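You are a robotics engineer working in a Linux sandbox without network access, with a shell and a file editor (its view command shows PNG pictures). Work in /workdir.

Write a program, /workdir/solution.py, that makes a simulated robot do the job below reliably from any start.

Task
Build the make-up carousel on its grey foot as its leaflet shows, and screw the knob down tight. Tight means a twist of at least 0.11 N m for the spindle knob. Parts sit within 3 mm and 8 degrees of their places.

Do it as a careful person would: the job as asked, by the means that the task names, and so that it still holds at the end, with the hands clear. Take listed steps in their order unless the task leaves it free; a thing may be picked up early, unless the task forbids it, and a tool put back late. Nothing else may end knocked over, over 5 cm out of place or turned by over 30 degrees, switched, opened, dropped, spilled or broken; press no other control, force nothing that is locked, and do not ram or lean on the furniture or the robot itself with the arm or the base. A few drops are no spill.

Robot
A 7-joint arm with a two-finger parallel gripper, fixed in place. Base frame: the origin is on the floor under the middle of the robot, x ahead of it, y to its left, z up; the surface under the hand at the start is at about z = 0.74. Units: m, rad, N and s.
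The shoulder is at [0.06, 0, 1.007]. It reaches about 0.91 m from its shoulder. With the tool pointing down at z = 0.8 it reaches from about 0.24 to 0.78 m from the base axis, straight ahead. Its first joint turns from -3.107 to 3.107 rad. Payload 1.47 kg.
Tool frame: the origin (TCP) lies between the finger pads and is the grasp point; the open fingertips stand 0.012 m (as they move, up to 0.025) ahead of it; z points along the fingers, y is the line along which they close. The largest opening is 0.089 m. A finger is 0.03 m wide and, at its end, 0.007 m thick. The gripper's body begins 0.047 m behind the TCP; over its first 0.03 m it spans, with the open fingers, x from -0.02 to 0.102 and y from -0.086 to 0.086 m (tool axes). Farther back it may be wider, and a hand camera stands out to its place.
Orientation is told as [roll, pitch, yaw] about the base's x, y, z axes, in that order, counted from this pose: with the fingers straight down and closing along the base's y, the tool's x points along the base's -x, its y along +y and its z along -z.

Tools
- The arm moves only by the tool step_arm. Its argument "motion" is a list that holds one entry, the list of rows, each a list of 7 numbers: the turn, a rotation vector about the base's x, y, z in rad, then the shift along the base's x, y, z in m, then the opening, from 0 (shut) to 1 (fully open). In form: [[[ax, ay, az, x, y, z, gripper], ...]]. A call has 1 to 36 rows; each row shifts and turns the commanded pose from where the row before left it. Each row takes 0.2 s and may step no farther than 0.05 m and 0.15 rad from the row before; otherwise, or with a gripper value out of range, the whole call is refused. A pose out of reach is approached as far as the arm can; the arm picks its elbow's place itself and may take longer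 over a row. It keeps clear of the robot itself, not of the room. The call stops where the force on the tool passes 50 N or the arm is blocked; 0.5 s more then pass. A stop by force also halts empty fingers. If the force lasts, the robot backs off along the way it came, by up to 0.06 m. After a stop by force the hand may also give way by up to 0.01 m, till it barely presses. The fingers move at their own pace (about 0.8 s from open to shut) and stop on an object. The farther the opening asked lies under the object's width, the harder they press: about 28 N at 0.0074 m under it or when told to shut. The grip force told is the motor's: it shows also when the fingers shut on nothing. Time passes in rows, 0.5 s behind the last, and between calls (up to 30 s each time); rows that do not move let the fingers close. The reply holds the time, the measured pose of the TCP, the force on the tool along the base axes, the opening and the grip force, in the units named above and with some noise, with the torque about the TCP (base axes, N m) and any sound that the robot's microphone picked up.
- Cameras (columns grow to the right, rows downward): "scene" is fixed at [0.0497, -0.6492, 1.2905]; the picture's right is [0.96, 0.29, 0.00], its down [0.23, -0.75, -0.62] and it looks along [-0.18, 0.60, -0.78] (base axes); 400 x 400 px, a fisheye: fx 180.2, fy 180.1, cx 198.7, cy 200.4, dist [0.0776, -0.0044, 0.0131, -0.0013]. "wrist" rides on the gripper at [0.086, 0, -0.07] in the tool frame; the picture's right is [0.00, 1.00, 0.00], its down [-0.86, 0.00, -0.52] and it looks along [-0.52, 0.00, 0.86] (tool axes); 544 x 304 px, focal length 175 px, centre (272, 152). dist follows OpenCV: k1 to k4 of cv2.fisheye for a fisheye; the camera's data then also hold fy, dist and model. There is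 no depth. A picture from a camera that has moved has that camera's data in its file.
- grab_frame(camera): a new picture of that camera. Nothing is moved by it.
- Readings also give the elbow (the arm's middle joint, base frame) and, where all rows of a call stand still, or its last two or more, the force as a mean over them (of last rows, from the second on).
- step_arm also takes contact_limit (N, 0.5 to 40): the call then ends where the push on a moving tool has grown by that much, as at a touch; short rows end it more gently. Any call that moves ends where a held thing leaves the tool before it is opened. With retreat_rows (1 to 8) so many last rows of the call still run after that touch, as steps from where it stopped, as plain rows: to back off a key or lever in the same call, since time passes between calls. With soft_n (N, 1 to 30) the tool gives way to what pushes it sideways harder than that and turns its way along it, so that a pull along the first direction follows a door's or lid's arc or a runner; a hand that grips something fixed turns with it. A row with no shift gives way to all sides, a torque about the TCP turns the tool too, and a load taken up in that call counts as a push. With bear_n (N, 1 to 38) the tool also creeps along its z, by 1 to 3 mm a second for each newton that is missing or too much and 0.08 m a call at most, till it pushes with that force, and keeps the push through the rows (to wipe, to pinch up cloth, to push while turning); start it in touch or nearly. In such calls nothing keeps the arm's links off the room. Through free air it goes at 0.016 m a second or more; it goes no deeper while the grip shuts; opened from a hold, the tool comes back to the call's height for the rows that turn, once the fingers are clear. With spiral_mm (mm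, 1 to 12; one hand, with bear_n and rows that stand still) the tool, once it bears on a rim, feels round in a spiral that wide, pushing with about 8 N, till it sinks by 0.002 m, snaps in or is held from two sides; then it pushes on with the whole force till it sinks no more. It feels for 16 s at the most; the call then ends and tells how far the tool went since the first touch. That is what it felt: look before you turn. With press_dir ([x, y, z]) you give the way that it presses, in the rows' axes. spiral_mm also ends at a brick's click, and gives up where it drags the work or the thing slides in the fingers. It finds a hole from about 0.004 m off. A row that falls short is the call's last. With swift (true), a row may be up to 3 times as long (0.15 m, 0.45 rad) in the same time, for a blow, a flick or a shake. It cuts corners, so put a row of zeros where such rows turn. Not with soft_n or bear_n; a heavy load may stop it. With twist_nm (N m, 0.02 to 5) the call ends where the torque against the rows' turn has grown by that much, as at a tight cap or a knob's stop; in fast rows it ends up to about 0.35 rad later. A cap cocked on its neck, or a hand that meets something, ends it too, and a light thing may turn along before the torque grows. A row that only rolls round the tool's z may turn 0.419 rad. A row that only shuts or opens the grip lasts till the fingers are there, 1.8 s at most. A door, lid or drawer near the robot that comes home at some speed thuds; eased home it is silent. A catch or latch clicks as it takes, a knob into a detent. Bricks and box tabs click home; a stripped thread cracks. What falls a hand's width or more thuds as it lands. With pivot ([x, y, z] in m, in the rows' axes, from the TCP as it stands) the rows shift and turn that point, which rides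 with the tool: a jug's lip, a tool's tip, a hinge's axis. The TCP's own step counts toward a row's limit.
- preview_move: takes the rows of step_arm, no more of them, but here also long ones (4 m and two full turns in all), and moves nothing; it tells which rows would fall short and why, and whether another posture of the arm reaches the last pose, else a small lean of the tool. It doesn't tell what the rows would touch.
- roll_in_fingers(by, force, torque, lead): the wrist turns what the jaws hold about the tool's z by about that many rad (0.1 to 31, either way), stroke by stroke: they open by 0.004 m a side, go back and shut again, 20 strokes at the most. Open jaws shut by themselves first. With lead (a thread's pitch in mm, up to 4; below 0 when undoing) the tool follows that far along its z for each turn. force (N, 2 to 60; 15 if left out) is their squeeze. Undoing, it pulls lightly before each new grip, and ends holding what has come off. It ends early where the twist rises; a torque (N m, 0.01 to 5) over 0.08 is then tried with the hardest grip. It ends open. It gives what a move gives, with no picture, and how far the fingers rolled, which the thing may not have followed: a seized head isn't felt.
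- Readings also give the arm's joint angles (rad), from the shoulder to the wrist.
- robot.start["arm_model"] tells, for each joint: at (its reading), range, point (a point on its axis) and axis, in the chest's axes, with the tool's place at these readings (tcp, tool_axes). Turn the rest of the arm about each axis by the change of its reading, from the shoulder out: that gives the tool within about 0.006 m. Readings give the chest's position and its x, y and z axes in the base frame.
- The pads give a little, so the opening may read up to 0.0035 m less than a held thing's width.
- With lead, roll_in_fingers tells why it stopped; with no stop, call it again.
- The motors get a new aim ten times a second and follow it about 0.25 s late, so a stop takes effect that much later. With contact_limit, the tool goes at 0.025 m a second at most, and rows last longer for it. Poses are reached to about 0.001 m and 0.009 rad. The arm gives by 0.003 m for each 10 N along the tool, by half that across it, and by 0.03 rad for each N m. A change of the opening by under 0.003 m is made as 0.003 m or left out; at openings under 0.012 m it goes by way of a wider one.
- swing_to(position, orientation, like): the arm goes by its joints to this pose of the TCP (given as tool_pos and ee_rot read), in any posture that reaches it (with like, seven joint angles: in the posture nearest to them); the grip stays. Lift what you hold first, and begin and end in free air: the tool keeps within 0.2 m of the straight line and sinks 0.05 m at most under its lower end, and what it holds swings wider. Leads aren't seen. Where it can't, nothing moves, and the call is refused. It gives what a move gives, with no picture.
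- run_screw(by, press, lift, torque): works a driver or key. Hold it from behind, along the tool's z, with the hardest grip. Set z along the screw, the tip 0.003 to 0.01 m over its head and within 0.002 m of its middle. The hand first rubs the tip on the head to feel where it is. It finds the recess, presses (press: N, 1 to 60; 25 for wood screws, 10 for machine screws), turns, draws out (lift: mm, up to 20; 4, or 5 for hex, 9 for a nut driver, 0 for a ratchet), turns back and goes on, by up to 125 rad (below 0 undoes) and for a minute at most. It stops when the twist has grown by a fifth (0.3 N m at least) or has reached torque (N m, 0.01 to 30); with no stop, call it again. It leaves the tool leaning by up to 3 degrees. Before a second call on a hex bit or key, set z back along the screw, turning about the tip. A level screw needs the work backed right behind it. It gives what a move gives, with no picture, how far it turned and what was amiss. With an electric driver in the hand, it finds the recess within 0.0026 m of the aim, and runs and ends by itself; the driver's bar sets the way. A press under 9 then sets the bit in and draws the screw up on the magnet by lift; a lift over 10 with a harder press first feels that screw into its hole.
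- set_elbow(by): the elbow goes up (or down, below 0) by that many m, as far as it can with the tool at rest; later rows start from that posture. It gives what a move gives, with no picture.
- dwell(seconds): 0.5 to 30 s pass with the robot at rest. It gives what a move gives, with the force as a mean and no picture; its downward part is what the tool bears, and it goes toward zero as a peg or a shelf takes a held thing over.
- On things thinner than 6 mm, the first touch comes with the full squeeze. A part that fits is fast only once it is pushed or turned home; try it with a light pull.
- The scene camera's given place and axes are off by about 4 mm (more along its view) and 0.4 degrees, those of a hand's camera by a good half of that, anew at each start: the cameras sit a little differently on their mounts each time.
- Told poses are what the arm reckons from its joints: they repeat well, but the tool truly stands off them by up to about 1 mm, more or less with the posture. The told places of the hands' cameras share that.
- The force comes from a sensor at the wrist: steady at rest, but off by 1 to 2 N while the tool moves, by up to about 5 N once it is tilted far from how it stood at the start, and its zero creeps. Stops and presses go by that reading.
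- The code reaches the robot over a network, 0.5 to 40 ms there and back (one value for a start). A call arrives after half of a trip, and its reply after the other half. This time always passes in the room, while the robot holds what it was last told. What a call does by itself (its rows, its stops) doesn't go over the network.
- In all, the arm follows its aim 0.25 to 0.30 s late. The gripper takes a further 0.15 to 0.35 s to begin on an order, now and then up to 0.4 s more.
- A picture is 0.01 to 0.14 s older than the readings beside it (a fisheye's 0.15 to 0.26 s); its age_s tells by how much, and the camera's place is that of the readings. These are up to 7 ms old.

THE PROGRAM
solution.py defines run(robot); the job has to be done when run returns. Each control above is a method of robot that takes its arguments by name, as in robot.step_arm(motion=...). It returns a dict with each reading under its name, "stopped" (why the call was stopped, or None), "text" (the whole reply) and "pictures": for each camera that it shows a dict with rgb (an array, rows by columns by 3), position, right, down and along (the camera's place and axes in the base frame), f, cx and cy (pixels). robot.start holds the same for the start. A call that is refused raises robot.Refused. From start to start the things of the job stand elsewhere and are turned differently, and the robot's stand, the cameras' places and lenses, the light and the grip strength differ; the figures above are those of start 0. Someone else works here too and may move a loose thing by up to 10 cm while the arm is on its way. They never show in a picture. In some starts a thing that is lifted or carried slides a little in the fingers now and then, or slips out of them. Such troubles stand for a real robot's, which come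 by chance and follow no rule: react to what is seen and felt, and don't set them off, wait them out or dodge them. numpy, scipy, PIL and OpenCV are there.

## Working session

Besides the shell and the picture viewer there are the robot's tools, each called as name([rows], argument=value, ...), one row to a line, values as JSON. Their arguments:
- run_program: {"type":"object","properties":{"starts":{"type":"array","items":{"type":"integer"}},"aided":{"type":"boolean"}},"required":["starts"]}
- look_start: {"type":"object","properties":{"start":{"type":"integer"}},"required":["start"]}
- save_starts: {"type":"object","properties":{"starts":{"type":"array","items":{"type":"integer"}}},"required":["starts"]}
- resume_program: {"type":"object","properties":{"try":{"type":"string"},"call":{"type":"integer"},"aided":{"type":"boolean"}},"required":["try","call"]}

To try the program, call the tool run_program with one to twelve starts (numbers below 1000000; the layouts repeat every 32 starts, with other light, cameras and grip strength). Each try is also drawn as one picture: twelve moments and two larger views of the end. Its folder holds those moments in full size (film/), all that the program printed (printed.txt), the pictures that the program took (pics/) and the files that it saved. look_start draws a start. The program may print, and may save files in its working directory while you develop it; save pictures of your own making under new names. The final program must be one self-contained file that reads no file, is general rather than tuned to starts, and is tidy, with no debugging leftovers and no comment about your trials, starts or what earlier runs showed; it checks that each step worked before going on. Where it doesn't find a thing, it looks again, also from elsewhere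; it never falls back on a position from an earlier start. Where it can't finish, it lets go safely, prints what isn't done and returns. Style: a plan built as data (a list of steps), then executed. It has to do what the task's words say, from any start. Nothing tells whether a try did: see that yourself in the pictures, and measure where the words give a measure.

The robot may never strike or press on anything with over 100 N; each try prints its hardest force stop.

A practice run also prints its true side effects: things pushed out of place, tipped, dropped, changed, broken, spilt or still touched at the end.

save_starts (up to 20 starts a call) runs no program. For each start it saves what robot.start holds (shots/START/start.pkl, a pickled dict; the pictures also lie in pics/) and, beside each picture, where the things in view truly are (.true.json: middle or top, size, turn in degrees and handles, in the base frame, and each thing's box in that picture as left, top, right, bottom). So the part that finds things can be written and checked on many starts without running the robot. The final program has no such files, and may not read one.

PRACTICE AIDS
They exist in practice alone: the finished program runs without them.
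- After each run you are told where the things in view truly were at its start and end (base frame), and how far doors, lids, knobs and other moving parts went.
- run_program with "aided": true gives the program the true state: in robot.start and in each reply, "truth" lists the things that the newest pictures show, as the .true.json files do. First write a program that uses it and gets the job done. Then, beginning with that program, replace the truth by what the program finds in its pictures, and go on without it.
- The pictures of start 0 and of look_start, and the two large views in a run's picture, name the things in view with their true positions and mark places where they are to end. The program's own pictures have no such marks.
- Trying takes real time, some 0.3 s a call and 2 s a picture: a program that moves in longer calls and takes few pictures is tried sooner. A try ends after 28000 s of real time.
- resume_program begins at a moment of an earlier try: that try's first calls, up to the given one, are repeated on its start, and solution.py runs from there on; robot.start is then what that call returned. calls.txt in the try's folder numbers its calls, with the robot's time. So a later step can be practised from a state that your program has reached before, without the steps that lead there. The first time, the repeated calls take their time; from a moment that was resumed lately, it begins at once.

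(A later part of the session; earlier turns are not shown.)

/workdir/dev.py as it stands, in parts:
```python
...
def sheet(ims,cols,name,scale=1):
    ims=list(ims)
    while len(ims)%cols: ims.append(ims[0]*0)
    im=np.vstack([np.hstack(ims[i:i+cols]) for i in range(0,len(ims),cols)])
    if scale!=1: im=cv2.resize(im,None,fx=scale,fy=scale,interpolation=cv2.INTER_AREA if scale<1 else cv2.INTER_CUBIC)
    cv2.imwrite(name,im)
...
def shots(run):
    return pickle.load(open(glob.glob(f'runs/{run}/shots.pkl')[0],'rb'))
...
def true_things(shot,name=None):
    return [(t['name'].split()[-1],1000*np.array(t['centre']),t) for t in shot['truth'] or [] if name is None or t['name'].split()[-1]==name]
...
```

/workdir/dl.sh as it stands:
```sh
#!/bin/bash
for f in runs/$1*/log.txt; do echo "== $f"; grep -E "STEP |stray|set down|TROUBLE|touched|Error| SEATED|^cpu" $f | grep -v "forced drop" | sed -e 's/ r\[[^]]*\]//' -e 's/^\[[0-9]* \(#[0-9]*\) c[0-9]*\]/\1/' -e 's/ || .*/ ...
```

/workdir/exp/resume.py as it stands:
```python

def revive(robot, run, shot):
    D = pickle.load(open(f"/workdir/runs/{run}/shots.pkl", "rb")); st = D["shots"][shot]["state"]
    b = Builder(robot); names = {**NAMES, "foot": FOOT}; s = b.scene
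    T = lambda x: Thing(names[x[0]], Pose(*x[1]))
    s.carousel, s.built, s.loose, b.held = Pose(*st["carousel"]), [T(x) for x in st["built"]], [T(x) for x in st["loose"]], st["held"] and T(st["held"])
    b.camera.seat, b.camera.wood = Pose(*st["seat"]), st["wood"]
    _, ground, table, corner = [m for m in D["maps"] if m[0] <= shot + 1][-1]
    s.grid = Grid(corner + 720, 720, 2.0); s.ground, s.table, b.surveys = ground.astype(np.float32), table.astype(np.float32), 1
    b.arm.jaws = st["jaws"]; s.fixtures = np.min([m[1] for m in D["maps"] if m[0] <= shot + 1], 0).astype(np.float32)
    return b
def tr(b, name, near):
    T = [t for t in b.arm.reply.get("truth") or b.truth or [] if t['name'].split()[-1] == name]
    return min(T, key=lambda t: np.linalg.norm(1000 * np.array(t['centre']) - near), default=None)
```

run_program(starts=[354,355,356,357,358,359,360,361], aided=true)

```text
start 354: the program did not end by itself; ended at 4108 s after 2472 calls; force stops 0; side effects: cs ball4 on the floor; cs knob is still touched; picture: runs/050_start354/film.png
truly, at the start (base frame, m): carousel foot middle [0.521, 0.416, 0.812], turned -86.0 degrees; turntable dish middle [0.414, 0.611, 0.752], turned -93.0 degrees; grooved column middle [0.47, 0.104, 0.785], turned -179.0 degrees; dish divider middle [0.615, 0.295, 0.775], turned 174.0 degrees; dish divider middle [0.611, 0.255, 0.775], turned 174.0 degrees; dish divider middle [0.606, 0.215, 0.775], turned 174.0 degrees; dish divider middle [0.602, 0.175, 0.775], turned 174.0 degrees; cup deck middle [0.641, 0.607, 0.748], turned -178.0 degrees; brush cup middle [0.535, 0.038, 0.762], turned -159.0 degrees; brush cup middle [0.721, 0.085, 0.762], turned -66.0 degrees; brush cup middle [0.45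, 0.291, 0.762], turned -66.0 degrees; brush cup middle [0.423, 0.174, 0.762], turned -159.0 degrees; bearing ball middle [0.524, 0.145, 0.748], turned -48.0 degrees; bearing ball middle [0.506, 0.253, 0.748], turned -23.0 degrees; bearing ball middle [0.411, 0.227, 0.748], turned -41.0 degrees; bearing ball middle [0.35, 0.043, 0.748], turned 90.0 degrees
truly, at the end (base frame, m): carousel foot middle [0.521, 0.416, 0.812], turned -86.0 degrees; turntable dish middle [0.521, 0.417, 0.78], turned -90.0 degrees; grooved column middle [0.521, 0.416, 0.817], turned 152.0 degrees; dish divider middle [0.598, 0.073, 0.77], turned 125.0 degrees; dish divider middle [0.542, 0.457, 0.802], turned 63.0 degrees; dish divider middle [0.513, 0.274, 0.742], turned -164.0 degrees; dish divider middle [0.481, 0.436, 0.802], turned 155.0 degrees; cup deck middle [0.521, 0.416, 0.865], turned -121.0 degrees; brush cup middle [0.535, 0.038, 0.762], turned -159.0 degrees; brush cup middle [0.721, 0.085, 0.762], turned -66.0 degrees; brush cup middle [0.42, 0.29, 0.762], turned -90.0 degrees; brush cup middle [0.471, 0.155, 0.762], turned -159.0 degrees; bearing ball middle [0.492, -0.451, 0.748], turned -123.0 degrees; spindle collar middle [0.521, 0.417, 0.868], turned -11.0 degrees; spindle knob middle [0.521, 0.416, 0.895], turned 34.0 degrees; divider block middle [0.609, 0.235, 0.748], turned -96.0 degrees
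gave up, as the camera cannot get there
not done: ball 5 into its seat
gave up, as the camera cannot get there
not done: ball 6 into its seat
gave up, as the divider is out of the hand's reach
not done: divider 2 into its groove
gave up, as the divider is out of the hand's reach
not done: divider 4 into its groove

start 355: the program ran to its end; ended at 3239 s after 1814 calls; force stops 0; side effects: none; picture: runs/050_start355/film.png
truly, at the start (base frame, m): carousel foot middle [0.166, 0.51, 0.812], turned 162.0 degrees; turntable dish middle [-0.05, 0.376, 0.752], turned -10.0 degrees; grooved column middle [0.138, 0.366, 0.785], turned -105.0 degrees; dish divider middle [0.351, 0.583, 0.775], turned -103.0 degrees; dish divider middle [0.39, 0.575, 0.775], turned -103.0 degrees; dish divider middle [0.429, 0.566, 0.775], turned -103.0 degrees; dish divider middle [0.468, 0.557, 0.775], turned -103.0 degrees; cup deck middle [-0.038, 0.568, 0.748], turned 2.0 degrees; brush cup middle [0.107, 0.292, 0.762], turned -110.0 degrees; brush cup middle [0.619, 0.402, 0.762], turned -56.0 degrees; brush cup middle [0.271, 0.373, 0.762], turned -145.0 degrees; brush cup middle [0.577, 0.478, 0.762], turned 114.0 degrees; spindle collar middle [0.328, 0.391, 0.745], turned -97.0 degrees; spindle knob middle [0.207, 0.323, 0.753], turned -72.0 degrees; carousel leaflet middle [0.213, 0.782, 0.873], turned 8.0 degrees
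truly, at the end (base frame, m): turntable dish middle [0.165, 0.511, 0.78], turned -32.0 degrees; dish divider middle [0.343, 0.443, 0.742], turned 137.0 degrees; cup deck middle [0.165, 0.511, 0.865], turned 43.0 degrees; brush cup middle [0.121, 0.513, 0.864], turned -4.0 degrees; brush cup middle [0.163, 0.467, 0.864], turned -55.0 degrees; brush cup middle [0.166, 0.555, 0.864], turned 22.0 degrees; brush cup middle [0.208, 0.509, 0.864], turned 123.0 degrees; spindle collar middle [0.165, 0.511, 0.868], turned 54.0 degrees; spindle knob middle [0.165, 0.511, 0.888], turned 56.0 degrees; ball block middle [0.37, 0.31, 0.746], turned 0.0 degrees
gave up, as forced drop
not done: divider 4 into its groove
the knob is tight at 0.19 N m

start 356: the program ran to its end; ended at 3534 s after 1911 calls; force stops 0; side effects: none; picture: runs/050_start356/film.png
truly, at the start (base frame, m): carousel foot middle [0.376, -0.174, 0.812], turned -84.0 degrees; turntable dish middle [0.31, 0.05, 0.752], turned 18.0 degrees; grooved column middle [0.388, -0.436, 0.785], turned -118.0 degrees; dish divider middle [0.545, -0.303, 0.775], turned 180.0 degrees; dish divider middle [0.545, -0.343, 0.775], turned 180.0 degrees; dish divider middle [0.544, -0.383, 0.775], turned 180.0 degrees; dish divider middle [0.544, -0.423, 0.775], turned 180.0 degrees; cup deck middle [0.521, 0.042, 0.748], turned 99.0 degrees; brush cup middle [0.565, -0.196, 0.762], turned 5.0 degrees; brush cup middle [0.31, -0.629, 0.762], turned 35.0 degrees; brush cup middle [0.32, -0.43, 0.762], turned 14.0 degrees; brush cup middle [0.454, -0.537, 0.762], turned 111.0 degrees; bearing ball middle [0.507, -0.122, 0.748], turned -67.0 degrees; bearing ball middle [0.443, -0.324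, 0.748], turned -67.0 degrees; bearing ball middle [0.398, -0.382, 0.748], turned -73.0 degrees; spindle collar middle [0.325, -0.521, 0.745], turned -122.0 degrees
truly, at the end (base frame, m): turntable dish middle [0.382, -0.183, 0.78], turned -6.0 degrees; grooved column middle [0.382, -0.182, 0.817], turned -159.0 degrees; dish divider middle [0.398, -0.225, 0.802], turned -69.0 degrees; dish divider middle [0.339, -0.199, 0.802], turned -159.0 degrees; cup deck middle [0.382, -0.182, 0.865], turned 21.0 degrees; brush cup middle [0.342, -0.165, 0.864], turned -100.0 degrees; brush cup middle [0.364, -0.222, 0.864], turned 9.0 degrees; brush cup middle [0.4, -0.142, 0.864], turned 138.0 degrees; brush cup middle [0.423, -0.2, 0.864], turned -114.0 degrees; spindle collar middle [0.382, -0.182, 0.868], turned 115.0 degrees; spindle knob middle [0.382, -0.183, 0.888], turned 30.0 degrees; ball block middle [0.26, -0.37, 0.746], turned -90.0 degrees; divider block middle [0.544, -0.363, 0.748], turned -90.0 degrees; carousel leaflet middle [0.757, -0.198, 0.873], turned -80.0 degrees
truly, parts that move: light switch rocker turns from -7 (shut) to 7 (open) degrees: 7 at the start, 7 to 7 on the way, 7 at the end
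the knob is tight at 0.17 N m

start 357: the program ran to its end; ended at 4251 s after 2351 calls; force stops 0; side effects: cs ball5 on the floor; picture: runs/050_start357/film.png
truly, at the start (base frame, m): carousel foot middle [0.43, -0.174, 0.812], turned -80.0 degrees; turntable dish middle [0.309, 0.073, 0.752], turned 72.0 degrees; grooved column middle [0.306, -0.104, 0.785], turned -167.0 degrees; dish divider middle [0.483, -0.34, 0.775], turned 178.0 degrees; dish divider middle [0.482, -0.38, 0.775], turned 178.0 degrees; dish divider middle [0.481, -0.42, 0.775], turned 178.0 degrees; dish divider middle [0.48, -0.46, 0.775], turned 178.0 degrees; cup deck middle [0.506, 0.05, 0.748], turned -92.0 degrees; brush cup middle [0.554, -0.215, 0.762], turned 134.0 degrees; brush cup middle [0.386, -0.387, 0.762], turned -145.0 degrees; brush cup middle [0.526, -0.572, 0.762], turned 5.0 degrees; brush cup middle [0.389, -0.456, 0.762], turned -141.0 degrees; bearing ball middle [0.319, -0.222, 0.748], turned 65.0 degrees; bearing ball middle [0.322, -0.36, 0.748], turned -50.0 degrees; bearing ball middle [0.319, -0.399, 0.748], turned 49.0 degrees; bearing ball middle [0.243, -0.535, 0.748], turned 132.0 degrees
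truly, at the end (base frame, m): turntable dish middle [0.429, -0.174, 0.78], turned 35.0 degrees; dish divider middle [0.388, -0.194, 0.802], turned -154.0 degrees; dish divider middle [0.449, -0.215, 0.802], turned -64.0 degrees; cup deck middle [0.429, -0.174, 0.865], turned -154.0 degrees; brush cup middle [0.471, -0.189, 0.864], turned 22.0 degrees; brush cup middle [0.415, -0.216, 0.864], turned 121.0 degrees; brush cup middle [0.388, -0.16, 0.864], turned 73.0 degrees; brush cup middle [0.444, -0.133, 0.864], turned 171.0 degrees; spindle knob middle [0.429, -0.175, 0.888], turned -77.0 degrees; divider block middle [0.483, -0.401, 0.748], turned -94.0 degrees; ball block middle [0.26, -0.37, 0.746], turned -90.0 degrees; carousel leaflet middle [0.74, -0.259, 0.873], turned -82.0 degrees
truly, parts that move: light switch rocker turns from -7 (shut) to 7 (open) degrees: 7 at the start, 7 to 7 on the way, 7 at the end
gave up, as no ball is to be seen
not done: ball 6 into its seat
the knob is tight at 0.19 N m

start 358: the simulator could not run this start; take another

start 359: the program ran to its end; ended at 4130 s after 2142 calls; force stops 0; side effects: none; picture: runs/050_start359/film.png
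truly, at the start (base frame, m): carousel foot middle [0.218, 0.432, 0.812], turned 74.0 degrees; turntable dish middle [0.021, 0.353, 0.752], turned 0.0 degrees; grooved column middle [0.613, 0.51, 0.785], turned -50.0 degrees; dish divider middle [0.381, 0.549, 0.775], turned -87.0 degrees; dish divider middle [0.421, 0.551, 0.775], turned -87.0 degrees; dish divider middle [0.461, 0.553, 0.775], turned -87.0 degrees; dish divider middle [0.501, 0.556, 0.775], turned -87.0 degrees; cup deck middle [0.02, 0.545, 0.748], turned 7.0 degrees; brush cup middle [0.473, 0.435, 0.762], turned 80.0 degrees; brush cup middle [0.241, 0.567, 0.762], turned 128.0 degrees; brush cup middle [0.577, 0.607, 0.762], turned -51.0 degrees; brush cup middle [0.642, 0.327, 0.762], turned 97.0 degrees; bearing ball middle [0.193, 0.626, 0.748], turned -152.0 degrees; bearing ball middle [0.35, 0.445, 0.748], turned 108.0 degrees; bearing ball middle [0.398, 0.266, 0.748], turned 81.0 degrees; spindle collar middle [0.486, 0.367, 0.745], turned 34.0 degrees
truly, at the end (base frame, m): carousel foot middle [0.218, 0.432, 0.812], turned 74.0 degrees; turntable dish middle [0.217, 0.432, 0.78], turned -24.0 degrees; dish divider middle [0.189, 0.468, 0.802], turned -51.0 degrees; dish divider middle [0.335, 0.473, 0.77], turned -77.0 degrees; cup deck middle [0.217, 0.431, 0.865], turned 36.0 degrees; brush cup middle [0.473, 0.435, 0.762], turned 80.0 degrees; brush cup middle [0.295, 0.676, 0.762], turned 153.0 degrees; brush cup middle [0.577, 0.607, 0.762], turned -51.0 degrees; brush cup middle [0.642, 0.327, 0.762], turned 97.0 degrees; spindle collar middle [0.217, 0.432, 0.868], turned 60.0 degrees; spindle knob middle [0.198, 0.396, 0.786], turned -104.0 degrees; ball block middle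 [0.42, 0.31, 0.746], turned 0.0 degrees
gave up, as no divider is to be seen
not done: divider 4 into its groove
gave up, as the knob is out of the hand's reach
not done: knob onto the spindle

start 360: the program ran to its end; ended at 3981 s after 2088 calls; force stops 0; side effects: cs knob is still touched; picture: runs/050_start360/film.png
truly, at the start (base frame, m): carousel foot middle [0.283, 0.594, 0.812], turned -45.0 degrees; turntable dish middle [0.054, 0.667, 0.752], turned -45.0 degrees; grooved column middle [0.421, 0.67, 0.785], turned -45.0 degrees; dish divider middle [0.458, 0.531, 0.775], turned -131.0 degrees; dish divider middle [0.488, 0.505, 0.775], turned -131.0 degrees; dish divider middle [0.518, 0.479, 0.775], turned -131.0 degrees; dish divider middle [0.549, 0.453, 0.775], turned -131.0 degrees; cup deck middle [0.196, 0.8, 0.748], turned -46.0 degrees; brush cup middle [0.472, 0.291, 0.762], turned 65.0 degrees; brush cup middle [0.365, 0.405, 0.762], turned 180.0 degrees; brush cup middle [0.345, 0.486, 0.762], turned -6.0 degrees; brush cup middle [0.552, 0.36, 0.762], turned 47.0 degrees; bearing ball middle [0.399, 0.558, 0.748], turned -90.0 degrees; bearing ball middle [0.172, 0.624, 0.748], turned -9.0 degrees; bearing ball middle [0.412, 0.368, 0.748], turned -87.0 degrees; bearing ball middle [0.312, 0.437, 0.748], turned 110.0 degrees
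truly, at the end (base frame, m): turntable dish middle [0.283, 0.594, 0.78], turned -74.0 degrees; dish divider middle [0.262, 0.635, 0.802], turned 118.0 degrees; dish divider middle [0.304, 0.554, 0.802], turned -63.0 degrees; cup deck middle [0.279, 0.592, 0.869], turned -62.0 degrees; brush cup middle [0.472, 0.291, 0.762], turned 65.0 degrees; brush cup middle [0.365, 0.405, 0.762], turned 180.0 degrees; brush cup middle [0.345, 0.486, 0.762], turned -6.0 degrees; brush cup middle [0.552, 0.36, 0.762], turned 47.0 degrees; spindle knob middle [0.197, 0.358, 1.05], turned -8.0 degrees; ball block middle [0.304, 0.346, 0.746], turned -45.0 degrees
gave up, as the collar is out of the hand's reach
not done: collar over the spindle
gave up, as the knob does not go in
not done: knob onto the spindle

start 361: the program ran to its end; ended at 3800 s after 2111 calls; force stops 0; side effects: none; picture: runs/050_start361/film.png
truly, at the start (base frame, m): carousel foot middle [0.23, 0.514, 0.812], turned 46.0 degrees; turntable dish middle [0.024, 0.379, 0.752], turned -3.0 degrees; grooved column middle [0.594, 0.443, 0.785], turned 145.0 degrees; dish divider middle [0.424, 0.578, 0.775], turned -88.0 degrees; dish divider middle [0.464, 0.58, 0.775], turned -88.0 degrees; dish divider middle [0.504, 0.581, 0.775], turned -88.0 degrees; dish divider middle [0.544, 0.583, 0.775], turned -88.0 degrees; cup deck middle [0.033, 0.559, 0.748], turned -1.0 degrees; brush cup middle [0.234, 0.314, 0.762], turned -17.0 degrees; brush cup middle [0.37, 0.44, 0.762], turned 19.0 degrees; brush cup middle [0.515, 0.396, 0.762], turned 111.0 degrees; brush cup middle [0.375, 0.368, 0.762], turned 152.0 degrees; bearing ball middle [0.222, 0.381, 0.748], turned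 -123.0 degrees; spindle collar middle [0.656, 0.323, 0.745], turned 59.0 degrees; spindle knob middle [0.149, 0.363, 0.753], turned -80.0 degrees; carousel leaflet middle [0.157, 0.776, 0.873], turned -8.0 degrees
truly, at the end (base frame, m): turntable dish middle [0.231, 0.515, 0.78], turned -24.0 degrees; dish divider middle [0.19, 0.495, 0.802], turned -154.0 degrees; dish divider middle [0.251, 0.474, 0.802], turned 116.0 degrees; cup deck middle [0.231, 0.515, 0.865], turned -65.0 degrees; brush cup middle [0.246, 0.557, 0.864], turned 28.0 degrees; brush cup middle [0.272, 0.501, 0.864], turned -18.0 degrees; brush cup middle [0.216, 0.474, 0.864], turned 174.0 degrees; brush cup middle [0.19, 0.53, 0.864], turned -99.0 degrees; spindle collar middle [0.231, 0.515, 0.868], turned 108.0 degrees; spindle knob middle [0.23, 0.514, 0.888], turned -115.0 degrees; ball block middle [0.42, 0.31, 0.746], turned 0.0 degrees
the knob is tight at 0.19 N m
```

```bash
cd /workdir; tail -3 runs/050_start354/printed.txt | cut -c1-300; ls runs/050_start354 runs/050_start358 2>&1 | head -20; tail -3 runs/050_start354/calls.txt | cut -c1-200; tail -3 runs/050_start354/log.txt | cut -c1-200; ls runs/050_start354/pics | wc -l; ls runs/050_start357/pics | wc -l; free -m; df -h /workdir | tail -1; grep -c "dropped at" runs/050*/log.txt; tail -qn1 runs/050*/log.txt | cut -c1-50
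```

```text
not done: divider 2 into its groove
gave up, as the divider is out of the hand's reach
not done: divider 4 into its groove
runs/050_start354:
calls.txt
film
film.png
log.txt
pics
printed.txt
solution.py

runs/050_start358:
log.txt
pics
printed.txt
solution.py
2470 4103.2 s step_arm
2471 4106.4 s step_arm
2472 4107.7 s step_arm
[4094 #617 c2466] hold knob [ 0.55  0.02 34.93] r[2.713, -1.571, -0.003] 0.00 0.34 0.34 | err [ 1.2  0.7 -0.5] mytilt 0 yaw 0 tilt 0
[4094 #617 c2466] carousel [521.5  417.29 740.  ] r[0.0, -0.0, 1.092] 0.47 | err [0.5 1.3 0.5] mytilt 0 yaw 1 tilt 0
[4102 #618 c2469] hold knob [ 0.55  0.02 34.93] r[2.713, -1.571, -0.003] 0.00 0.35 0.35 | err [ 0.1  0.6 -0.2] mytilt 0 yaw 0 tilt 0
1242
1166
               total        used        free      shared  buff/cache   available
Mem:            3984         387        3516          13         339        3596
Swap:              0           0           0
/dev/vda        252G   20G   62G  24% /
runs/050_start354/log.txt:10
runs/050_start355/log.txt:8
runs/050_start356/log.txt:8
runs/050_start357/log.txt:11
runs/050_start358/log.txt:7
runs/050_start359/log.txt:6
runs/050_start360/log.txt:7
runs/050_start361/log.txt:13
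[4102 #618 c2469] hold knob [ 0.55  0.02 34.93] r[
cpu 591
cpu 640
cpu 727
[2754 #377 c1667] UNSEATED divider 3  | err [-34.6
cpu 1033
cpu 1056
cpu 553
```

```bash
cd /workdir && (dmesg 2>&1 | grep -i "oom\|killed" | tail -5 | cut -c1-220); ls -la --time-style=full-iso runs/050*/log.txt runs/050*/solution.py | awk '{print $7,$9}' | cut -c1-8,19-; cat runs/050_start358/printed.txt | tail -3 | cut -c1-200
```

```text
15:18:20 runs/050_start354/log.txt
14:12:36 runs/050_start354/solution.py
15:19:51 runs/050_start355/log.txt
14:12:36 runs/050_start355/solution.py
15:26:30 runs/050_start356/log.txt
14:12:46 runs/050_start356/solution.py
15:31:27 runs/050_start357/log.txt
14:12:35 runs/050_start357/solution.py
14:48:36 runs/050_start358/log.txt
14:12:46 runs/050_start358/solution.py
15:34:26 runs/050_start359/log.txt
14:12:47 runs/050_start359/solution.py
15:35:56 runs/050_start360/log.txt
14:12:36 runs/050_start360/solution.py
15:23:53 runs/050_start361/log.txt
14:12:47 runs/050_start361/solution.py
```

```bash
cd /workdir && ./dl.sh 050_start354 130 | awk '/STEP ball/{p=1} p' | head -90
```

```text
#19 STEP ball 1 into its seat
#21 STEP dropped at [564. 295. 850.] from axis 129
#28 stray ball [385.91 337.64 740. ] 0.84 | err [1.9 0.6 0. ] mytilt 0 yaw 0 tilt 26
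#44 STEP ball 2 into its seat
#46 STEP dropped at [402. 85. 837.] from axis 353
#53 stray ball [393.81 75.42 740. ] 0.80 | err [1.8 0.4 0. ] mytilt 0 yaw 0 tilt 2
#69 STEP ball 3 into its seat
#71 TROUBLE the cup is not where it was
#84 STEP dropped at [522. 371. 918.] from axis 45
#91 stray ball [553.16 236.86 740. ] 0.00 | err [142.2 9.9 0. ] mytilt 0 yaw 0 tilt 0
#94 stray ball [369.16 320.86 740. ] 0.00 | err [-14.8 -16.1 0. ] mytilt 0 yaw 0 tilt 26
#111 stray ball [572.33 441.86 750. ] 0.02 | err [12.3 -1.1 -2. ] mytilt 0 yaw 0 tilt 31
#114 stray ball [365.33 320.86 740. ] 0.00 | err [-18.7 -16.1 0. ] mytilt 0 yaw 0 tilt 26
#117 stray ball [553.33 236.86 740. ] 0.00 | err [142.3 9.9 0. ] mytilt 0 yaw 0 tilt 0
#120 stray ball [649.24 -95.27 740. ] 0.00 | err [ 85.2 -491.3 -12. ] mytilt 0 yaw 0 tilt 12
#123 stray ball [776.24 -12.27 744. ] 0.09
#126 stray ball [ 773.24 -115.27 740. ] 0.00
#131 STEP ball 4 into its seat
#133 touched 10.30 [-0.2 -0.2 1. ] stopped in row 8: the force on the tool changed by as much as was asked; the commanded pose now
#133 TROUBLE the ball is in the way of the fingers
#139 stray ball [385.91 337.64 740. ] 0.84 | err [1.9 0.6 0. ] mytilt 0 yaw 0 tilt 26
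#153 set down collar [ 474. -152. 740.]
#153 TROUBLE the ball may have shifted
#159 stray ball [385.91 337.64 740. ] 0.80 | err [1.9 0.6 0. ] mytilt 0 yaw 0 tilt 26
#172 touched 10.24 [-0.3 -0.8 1.9] stopped in row 8: the force on the tool changed by as much as was asked; the commanded pose now
#172 TROUBLE the ball is in the way of the fingers
#178 stray ball [385.91 337.64 740. ] 0.85 | err [1.9 0.6 0. ] mytilt 0 yaw 0 tilt 26
#194 STEP ball 5 into its seat
#194 TROUBLE the ball is out of the hand's reach
#194 TROUBLE the camera cannot get there
#194 TROUBLE the camera cannot get there
#194 TROUBLE the camera cannot get there
#194 TROUBLE the camera cannot get there
#194 TROUBLE the camera cannot get there
#194 STEP FAILED
#194 STEP ball 6 into its seat
#194 TROUBLE the ball is out of the hand's reach
#200 stray ball [770.8 -61.47 762. ] 0.00
#211 TROUBLE the ball is out of the hand's reach
#217 stray ball [770.28 -56.71 762. ] 0.07
#228 TROUBLE the ball is out of the hand's reach
#241 TROUBLE the ball is out of the hand's reach
#241 TROUBLE the camera cannot get there
#241 TROUBLE the camera cannot get there
#241 STEP FAILED
#247 STEP column over the spindle
#250 STEP dropped at [ 522. 417. 1012.] from axis 1
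#254 SEATED column 3 | err [0.8 1.2 0.5] mytilt 0 yaw 21 tilt 0
#269 SEATED column 3 | err [0.5 0.9 0.5] mytilt 0 yaw 1 tilt 0
#269 STEP divider 1 into its groove
#272 STEP dropped at [606. 322. 879.] from axis 127
#279 stray divider [608.07 305.76 756.74] 0.31 | err [-0.9 -2.4 -0.5] mytilt 8 yaw -0 tilt 1
#282 stray divider [577.43 298.69 772.74] 0.09 | err [ -8.3 -22.3 0.9] mytilt 60 yaw 109 tilt 1
#293 TROUBLE a pose was out of reach
#304 TROUBLE a pose was out of reach
#318 set down divider [ 558. -246. 740.]
#324 STEP divider 2 into its groove
#327 STEP dropped at [591. 277. 844.] from axis 156
#334 stray divider [564.1 255.54 759.07] 0.58 | err [ 0.7 0.7 -0.1] mytilt 102 yaw -0 tilt 102
#345 TROUBLE the divider is out of the hand's reach
#351 stray divider [562.55 255.91 758.33] 0.60 | err [0.1 1.1 0.4] mytilt 101 yaw -0 tilt 101
#362 TROUBLE the divider is out of the hand's reach
#368 stray divider [562.04 255.91 758.04] 0.55 | err [0.6 1.1 0.3] mytilt 101 yaw -1 tilt 101
#379 TROUBLE the divider is out of the hand's reach
#385 stray divider [561.54 255.84 757.89] 0.55 | err [0.1 1. 0.1] mytilt 101 yaw -1 tilt 101
#396 TROUBLE the divider is out of the hand's reach
#402 stray divider [560.86 256.2 757.43] 0.54 | err [ 0.2 1.3 -0.1] mytilt 101 yaw -1 tilt 101
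#413 TROUBLE the divider is out of the hand's reach
#413 STEP FAILED
#419 STEP divider 4 into its groove
#422 STEP dropped at [625. 57. 928.] from axis 375
#429 stray divider [756.17 11.55 871.65] 0.05 | err [174.5 -81.2 86.1] mytilt 121 yaw 49 tilt 1
#432 stray divider [560.55 256.02 756.82] 0.42 | err [ 0.8 0.2 -0.4] mytilt 100 yaw 0 tilt 101
#443 TROUBLE the divider is out of the hand's reach
#449 stray divider [559.47 256.11 756.95] 0.52 | err [ 0.9 0.3 -0.4] mytilt 100 yaw 0 tilt 101
#460 TROUBLE the divider is out of the hand's reach
#466 stray divider [558.69 256.33 756.88] 0.55 | err [ 0. 0.5 -0.5] mytilt 100 yaw 0 tilt 100
#477 TROUBLE the divider is out of the hand's reach
#483 stray divider [558. 256.28 756.88] 0.61 | err [0.4 0.5 0.6] mytilt 100 yaw 0 tilt 100
#494 TROUBLE the divider is out of the hand's reach
#500 stray divider [557.79 256.23 756.57] 0.61 | err [0.1 0.4 0.3] mytilt 100 yaw 0 tilt 100
#511 TROUBLE the divider is out of the hand's reach
#511 STEP FAILED
#511 STEP deck onto the column
#514 STEP dropped at [537. 404. 966.] from axis 21
#521 stray deck [644.02 324.37 753.92] 0.64 | err [ 0.2 0. -0.2] mytilt 12 yaw 0 tilt 12
#535 set down deck [ 550. -284. 740.]
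#541 STEP collar over the spindle
#544 STEP dropped at [ 475. -152. 794.] from axis 571
#551 stray collar [ 476.88 -134.97 753.62] 0.48 | err [ 0.5 -0.4 0.6] mytilt 90 yaw 0 tilt 90
```

```bash
cd /workdir && grep " draw " runs/050_start354/log.txt | cut -c1-80 | head -4; for r in 355 359; do ./dl.sh 050_start$r 125 | awk '/STEP divider/{p=1} /STEP deck/{p=0} p' | cut -c1-125 | awk '{k=$2 $3 $4; c[k]++; if (c[k]<=4) print}' ; echo; done | head -90
```

```text
[1149 #194 c769] draw inf [ 0. 35.  0.]
[1165 #194 c779] draw inf [35.  0.  0.]
[1250 #211 c840] draw inf [-24.75 -24.75   0.  ]
[1341 #228 c903] draw inf [-17.5  -30.31   0.  ]
#79 STEP divider 1 into its groove
#82 STEP dropped at [287. 579. 880.] from axis 140
#89 stray divider [289.77 580.99 746.11] 0.38 | err [ 1. 0. -0.8] mytilt 76 yaw -0 tilt 76
#92 stray divider [289.49 580.84 746.47] 0.42 | err [ 0.8 -0. -0.5] mytilt 76 yaw 0 tilt 76
#121 STEP divider 4 into its groove
#121 TROUBLE the divider is out of the hand's reach
#127 stray divider [280.97 582.5 744.96] 0.36 | err [ 1.3 -0.4 -1.3] mytilt 77 yaw -0 tilt 76
#130 stray divider [280.72 582.6 745.36] 0.44 | err [ 1. -0.4 -1.1] mytilt 77 yaw -0 tilt 76
#141 TROUBLE the divider is out of the hand's reach
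#147 stray divider [277.32 583.07 744.7 ] 0.34 | err [ 1.3 -1.1 -0.8] mytilt 78 yaw -0 tilt 77
#150 stray divider [277.13 583.03 744.94] 0.42 | err [ 1.2 -1.1 -0.9] mytilt 78 yaw -0 tilt 77
#161 TROUBLE the divider is out of the hand's reach
#167 stray divider [274.98 583.8 744.68] 0.34 | err [ 1.2 -1.1 -0.8] mytilt 78 yaw -1 tilt 77
#170 stray divider [274.66 584.05 744.82] 0.43 | err [ 0.9 -0.8 -0.9] mytilt 78 yaw -0 tilt 77
#181 TROUBLE the divider is out of the hand's reach
#187 stray divider [273.15 584.48 744.42] 0.33 | err [ 0.7 -0.1 -0.6] mytilt 78 yaw 0 tilt 77
#190 stray divider [272.87 584.52 744.76] 0.42 | err [ 0.3 -0.1 0.1] mytilt 78 yaw 0 tilt 77
#207 stray divider [272.46 584.75 742.25] 0.36 | err [ 0.7 -1. -0.8] mytilt 73 yaw 0 tilt 72
#210 stray divider [272.24 585.07 741.97] 0.40 | err [ 0.4 -0.6 -0.6] mytilt 72 yaw 0 tilt 72
#224 STEP dropped at [374. 502. 833.] from axis 209
#224 STEP FAILED

#104 STEP divider 1 into its groove
#107 STEP dropped at [352. 542. 843.] from axis 173
#114 stray divider [379.21 588.09 789.71] 0.15 | err [19.4 12.2 1.8] mytilt 92 yaw 92 tilt 0
#117 stray divider [452.88 549.16 762.48] 0.06 | err [ 11.8 18.2 -16.9] mytilt 98 yaw -136 tilt 0
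#120 stray divider [460.05 597.65 756.69] 0.10 | err [ -0.6 15.5 -25.6] mytilt 104 yaw -93 tilt 0
#137 STEP divider 2 into its groove
#140 STEP dropped at [362. 521. 843.] from axis 171
#147 stray divider [389.43 537.97 759.64] 0.21 | err [1.1 0.3 2.6] mytilt 3 yaw -1 tilt 0
#150 stray divider [476.23 597.46 754.33] 0.05 | err [ 14. 14.5 -20.8] mytilt 90 yaw 85 tilt 0
#173 STEP divider 4 into its groove
#176 STEP dropped at [323. 460. 922.] from axis 109
#183 stray divider [192.45 503.17 794.03] 0.00 | err [ 1.4 1.6 -1.7] mytilt 78 yaw -163 tilt 0
#200 stray divider [190.05 499.87 794.17] 0.00 | err [-0.2 -1.1 -0.4] mytilt 76 yaw 176 tilt 0
#203 stray divider [ 49.41 768.51 781.44] 0.23 | err [-97. 358.5 -28.2] mytilt 105 yaw -116 tilt 0
#206 stray divider [469.63 739.52 908.91] 0.09 | err [129.9 291.9 123.6] mytilt 121 yaw 144 tilt 1
#209 stray divider [ 57.83 802.41 836.32] 0.23 | err [-88.8 393.7 27. ] mytilt 104 yaw 57 tilt 0
#209 TROUBLE no divider is to be seen
#215 stray divider [208.72 452.02 796.58] 0.41 | err [-2.6 6.2 -6.2] mytilt 92 yaw 4 tilt 0
#226 TROUBLE the divider is out of the hand's reach
#246 stray divider [ 49.79 774.75 768.53] 0.17 | err [-97.7 348.3 -27.5] mytilt 78 yaw -116 tilt 0
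#249 stray divider [460.82 678.78 792. ] 0.19 | err [108.5 228. 11.5] mytilt 110 yaw 154 tilt 1
#252 stray divider [ 60.94 791.62 848.25] 0.21 | err [-110.1 321. 39.1] mytilt 104 yaw -21 tilt 0
#252 TROUBLE no divider is to be seen
#276 stray divider [474.62 743.4 900.43] 0.08 | err [115.4 278.4 146.1] mytilt 58 yaw -47 tilt 1
#276 TROUBLE no divider is to be seen
#299 TROUBLE no divider is to be seen
#299 STEP FAILED
```

```bash
cd /workdir && python - <<'EOF'
import dev,numpy as np,cv2
ims=[]
for r,ks in (('050_start355',(87,128,130)),('050_start359',(112,114,145)),('050_start359',(213,214,215))):
    S=dev.shots(r)['shots']
    for k in ks:
        im=S[k]['pic']['rgb'][...,::-1].copy(); cv2.putText(im,f'{r[-3:]} {k}',(3,14),0,.5,(0,0,255)); ims.append(im)
    if r.endswith('359'):
        for k in ks: print(k,[(c.round().tolist(),t['tilt'],t['yaw']) for n,c,t in dev.true_things(S[k],'divider')])
dev.sheet(ims,3,'v/a.png')
EOF
```

```text
112 [([368.0, 547.0, 787.0], 0, -74.0), ([421.0, 551.0, 775.0], 0, -87.0), ([461.0, 553.0, 775.0], 0, -87.0), ([501.0, 556.0, 775.0], 0, -87.0)]
114 [([368.0, 547.0, 787.0], 0, -74.0), ([421.0, 551.0, 775.0], 0, -87.0), ([461.0, 553.0, 775.0], 0, -87.0), ([501.0, 556.0, 775.0], 0, -87.0)]
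145 [([390.0, 537.0, 787.0], 0, -67.0), ([461.0, 553.0, 775.0], 0, -87.0), ([501.0, 556.0, 775.0], 0, -87.0)]
213 [([201.0, 474.0, 802.0], 0, -69.0), ([261.0, 446.0, 802.0], 0, -162.0), ([175.0, 415.0, 802.0], 0, -159.0), ([335.0, 473.0, 770.0], 1, -77.0)]
214 [([201.0, 474.0, 802.0], 0, -69.0), ([261.0, 446.0, 802.0], 0, -162.0), ([175.0, 415.0, 802.0], 0, -159.0), ([335.0, 473.0, 770.0], 1, -77.0)]
215 [([201.0, 474.0, 802.0], 0, -69.0), ([261.0, 446.0, 802.0], 0, -162.0), ([175.0, 415.0, 802.0], 0, -159.0), ([335.0, 473.0, 770.0], 1, -77.0)]
```

View /workdir/v/a.png

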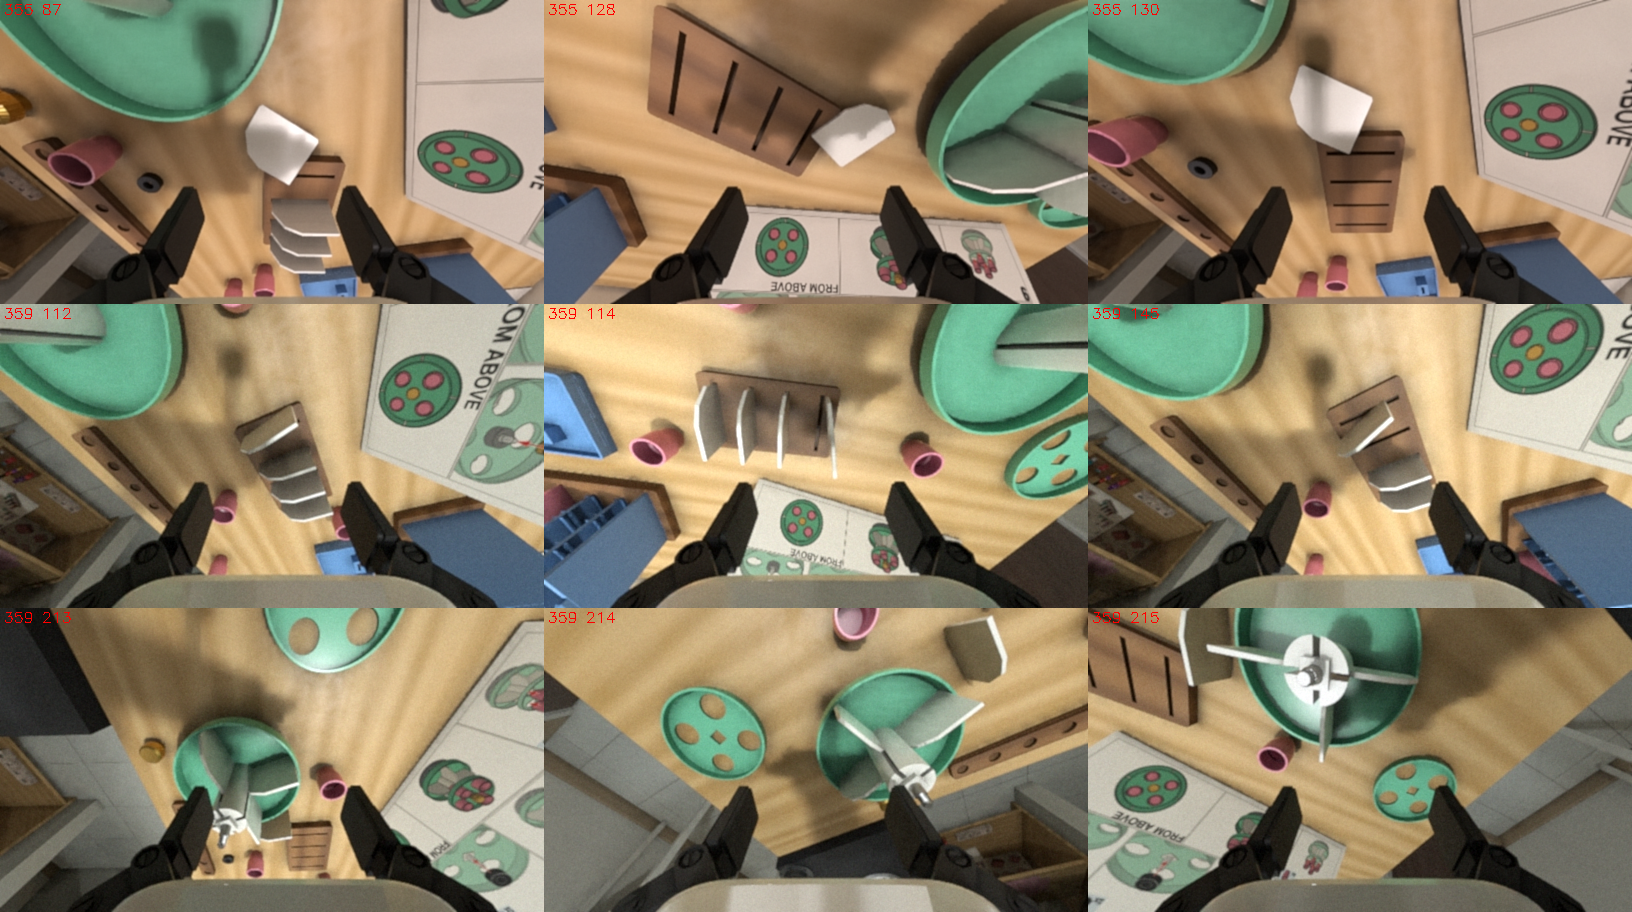

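```bash
cd /workdir && grep -h " draw " runs/050_start355/log.txt | cut -c1-70; grep -h " draw " runs/050_start354/log.txt | tail -n +5 | head -3| cut -c1-70; ./dl.sh 050_start359 125 | awk '/STEP knob/{p=1} p' | head -12;  ./dl.sh 050_start360 125 | awk '/STEP deck/{p=1} p' | head -24; ./dl.sh 050_start358 125 | tail -22
```

```text
[880 #121 c563] draw 0.12 [-30.31  17.5    0.  ]
[1003 #141 c643] draw 0.36 [-24.75  24.75   0.  ]
[1134 #161 c719] draw 0.51 [-24.75  24.75   0.  ]
[1270 #181 c800] draw 0.90 [-24.75  24.75   0.  ]
[1411 #201 c882] draw 1.34 [-17.5   30.31   0.  ]
[1409 #241 c949] draw inf [ 9.06 33.81  0.  ]
[2045 #345 c1369] draw 0.00 [-33.81  -9.06   0.  ]
[2155 #362 c1435] draw 0.23 [-33.81  -9.06   0.  ]
#347 STEP knob onto the spindle
#350 STEP dropped at [216. 424. 945.] from axis 8
#357 stray knob [227.96 481.5 741.3 ] 0.19 | err [ 31.3 87.2 -31.4] mytilt 9 yaw 0 tilt 90
#360 stray knob [287.39 449.16 778.79] 0.19 | err [ 86.7 50.6 -20.2] mytilt 164 yaw 0 tilt 90
#363 stray knob [256.26 454.71 866.7 ] 0.12 | err [63.2 57.2 68.2] mytilt 158 yaw 0 tilt 90
#380 stray knob [227.67 482.8 769.03] 0.24 | err [ 28.8 90.1 -30. ] mytilt 165 yaw 0 tilt 90
#383 stray knob [286.4 451.3 769.36] 0.29 | err [ 84.6 52.4 -29.3] mytilt 159 yaw 0 tilt 90
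#386 stray knob [262.69 453.3 828.31] 0.23 | err [64.7 57.3 55.8] mytilt 0 yaw 0 tilt 90
#389 stray knob [191.08 396.13 741.69] 0.13 | err [ -4.7 1.8 -31.1] mytilt 12 yaw 0 tilt 90
#389 TROUBLE no knob is to be seen
#395 stray knob [229.37 484.91 742.3 ] 0.12 | err [ 27.7 89.5 -30.7] mytilt 16 yaw 0 tilt 90
#398 stray knob [199.38 408.54 768.7 ] 0.00 | err [ 0.1 10.2 -30.5] mytilt 169 yaw 0 tilt 90
#202 stray divider [263.37 398.22 742.09] 0.56 | err [0.4 0. 0.1] mytilt 90 yaw -0 tilt 90
#219 STEP divider 2 into its groove
#222 STEP dropped at [501. 310. 981.] from axis 53
#243 stray divider [509.9 299.34 774.2 ] 0.24 | err [ 2.2 0.1 -2.5] mytilt 74 yaw -5 tilt 90
#246 stray divider [465.27 607.66 772.29] 0.21 | err [ 37.8 228.8 -24.2] mytilt 79 yaw 143 tilt 0
#249 stray divider [885.87 210.4 803.53] 0.06 | err [170.6 -13.4 34.8] mytilt 78 yaw 153 tilt 0
#254 set down divider [692. -94. 740.]
#254 TROUBLE the divider does not go in
#274 stray divider [505.15 297.61 785.41] 0.49 | err [0.6 0.1 0.4] mytilt 90 yaw -0 tilt 90
#277 set down divider [272.04 514.9 750.63]
#277 TROUBLE the divider is only half turned over
#283 stray divider [272.15 514.24 742.06] 0.50 | err [ 0.2 -0.8 0.1] mytilt 90 yaw 0 tilt 90
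#300 STEP divider 3 into its groove
#303 STEP dropped at [232. 398. 793.] from axis 233
#310 stray divider [264.72 397.1 742.04] 0.54 | err [-0.4 -0.6 0.1] mytilt 90 yaw -0 tilt 90
#324 set down divider [692. -94. 740.]
#335 TROUBLE the divider is not in its seat
#355 stray divider [889.52 178.42 784.16] 0.05 | err [ 411.4 -115.9 -13.7] mytilt 82 yaw -50 tilt 0
#358 stray divider [463.43 604.94 780.82] 0.26 | err [ 60.5 245. 1.9] mytilt 99 yaw -66 tilt 90
#361 stray divider [499.39 646.42 869.21] 0.14 | err [ 96.1 285. 97.2] mytilt 86 yaw -54 tilt 90
#364 set down divider [228. 418. 740.]
#374 TROUBLE the divider is not in its seat
```

```bash
cd /workdir && ls && wc -l src/*.py && cat build.sh && cat final.py | head -80
```

```text
build.sh
data
dev.py
dl.sh
e.py
e0.pkl
e1.py
e2.py
e3.py
ed.py
exp
final.py
geo.py
geo2.py
lib0.py
mk.sh
pics
runs
shots
show.py
solution.py
src
src_v1
src_v2
src_v3
src_v4
src_v5
src_v6
src_v7
src_v8
start0
summ.py
t1.py
t10.py
t11.py
t12.py
t13.py
t14.py
t15.py
t16.py
t17.py
t18.py
t19.py
t2.py
t20.py
t21.py
t22.py
t23.py
t24.py
t25.py
t26.py
t27.py
t28.py
t29.py
t3.py
t30.py
t31.py
t32.py
t33.py
t34.py
t35.py
t36.py
t37.py
t38.py
t39.py
t4.py
t40.py
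t41.py
t42.py
t43.py
t44.py
t45.py
t46.py
t47.py
t48.py
t49.py
t5.py
t50.py
t51.py
t52.py
t53.py
t54.py
t55.py
t56.py
t57.py
t58.py
t59.py
t6.py
t60.py
t61.py
t62.py
t7.py
t8.py
t9.py
v
   121 src/a_base.py
   144 src/b_arm.py
   181 src/c_shapes.py
   311 src/d_vision.py
   116 src/e1_scene.py
   101 src/e2_locate.py
   155 src/f1_grasp.py
   253 src/f2_scene.py
   675 src/g_build.py
    78 src/z_debug.py
  2135 total
#!/bin/bash
# ./build.sh [final | exp FILE]
cd /workdir
cat src/[a-y]*.py > solution.py
[ "$1" = final ] || cat src/z_debug.py >> solution.py
[ "$1" = exp ] && cat exp/resume.py $2 >> solution.py
python -c "import solution"
import re,glob
s=''.join(open(f).read() for f in sorted(glob.glob('src/[a-y]*.py')))
s=s.replace('    def note(self, *what):\n        pass\n\n','')
s=re.sub(r'^ *(if touched: )?self\.note\(".*\n','',s,flags=re.M)
open('solution.py','w').write(s)
```

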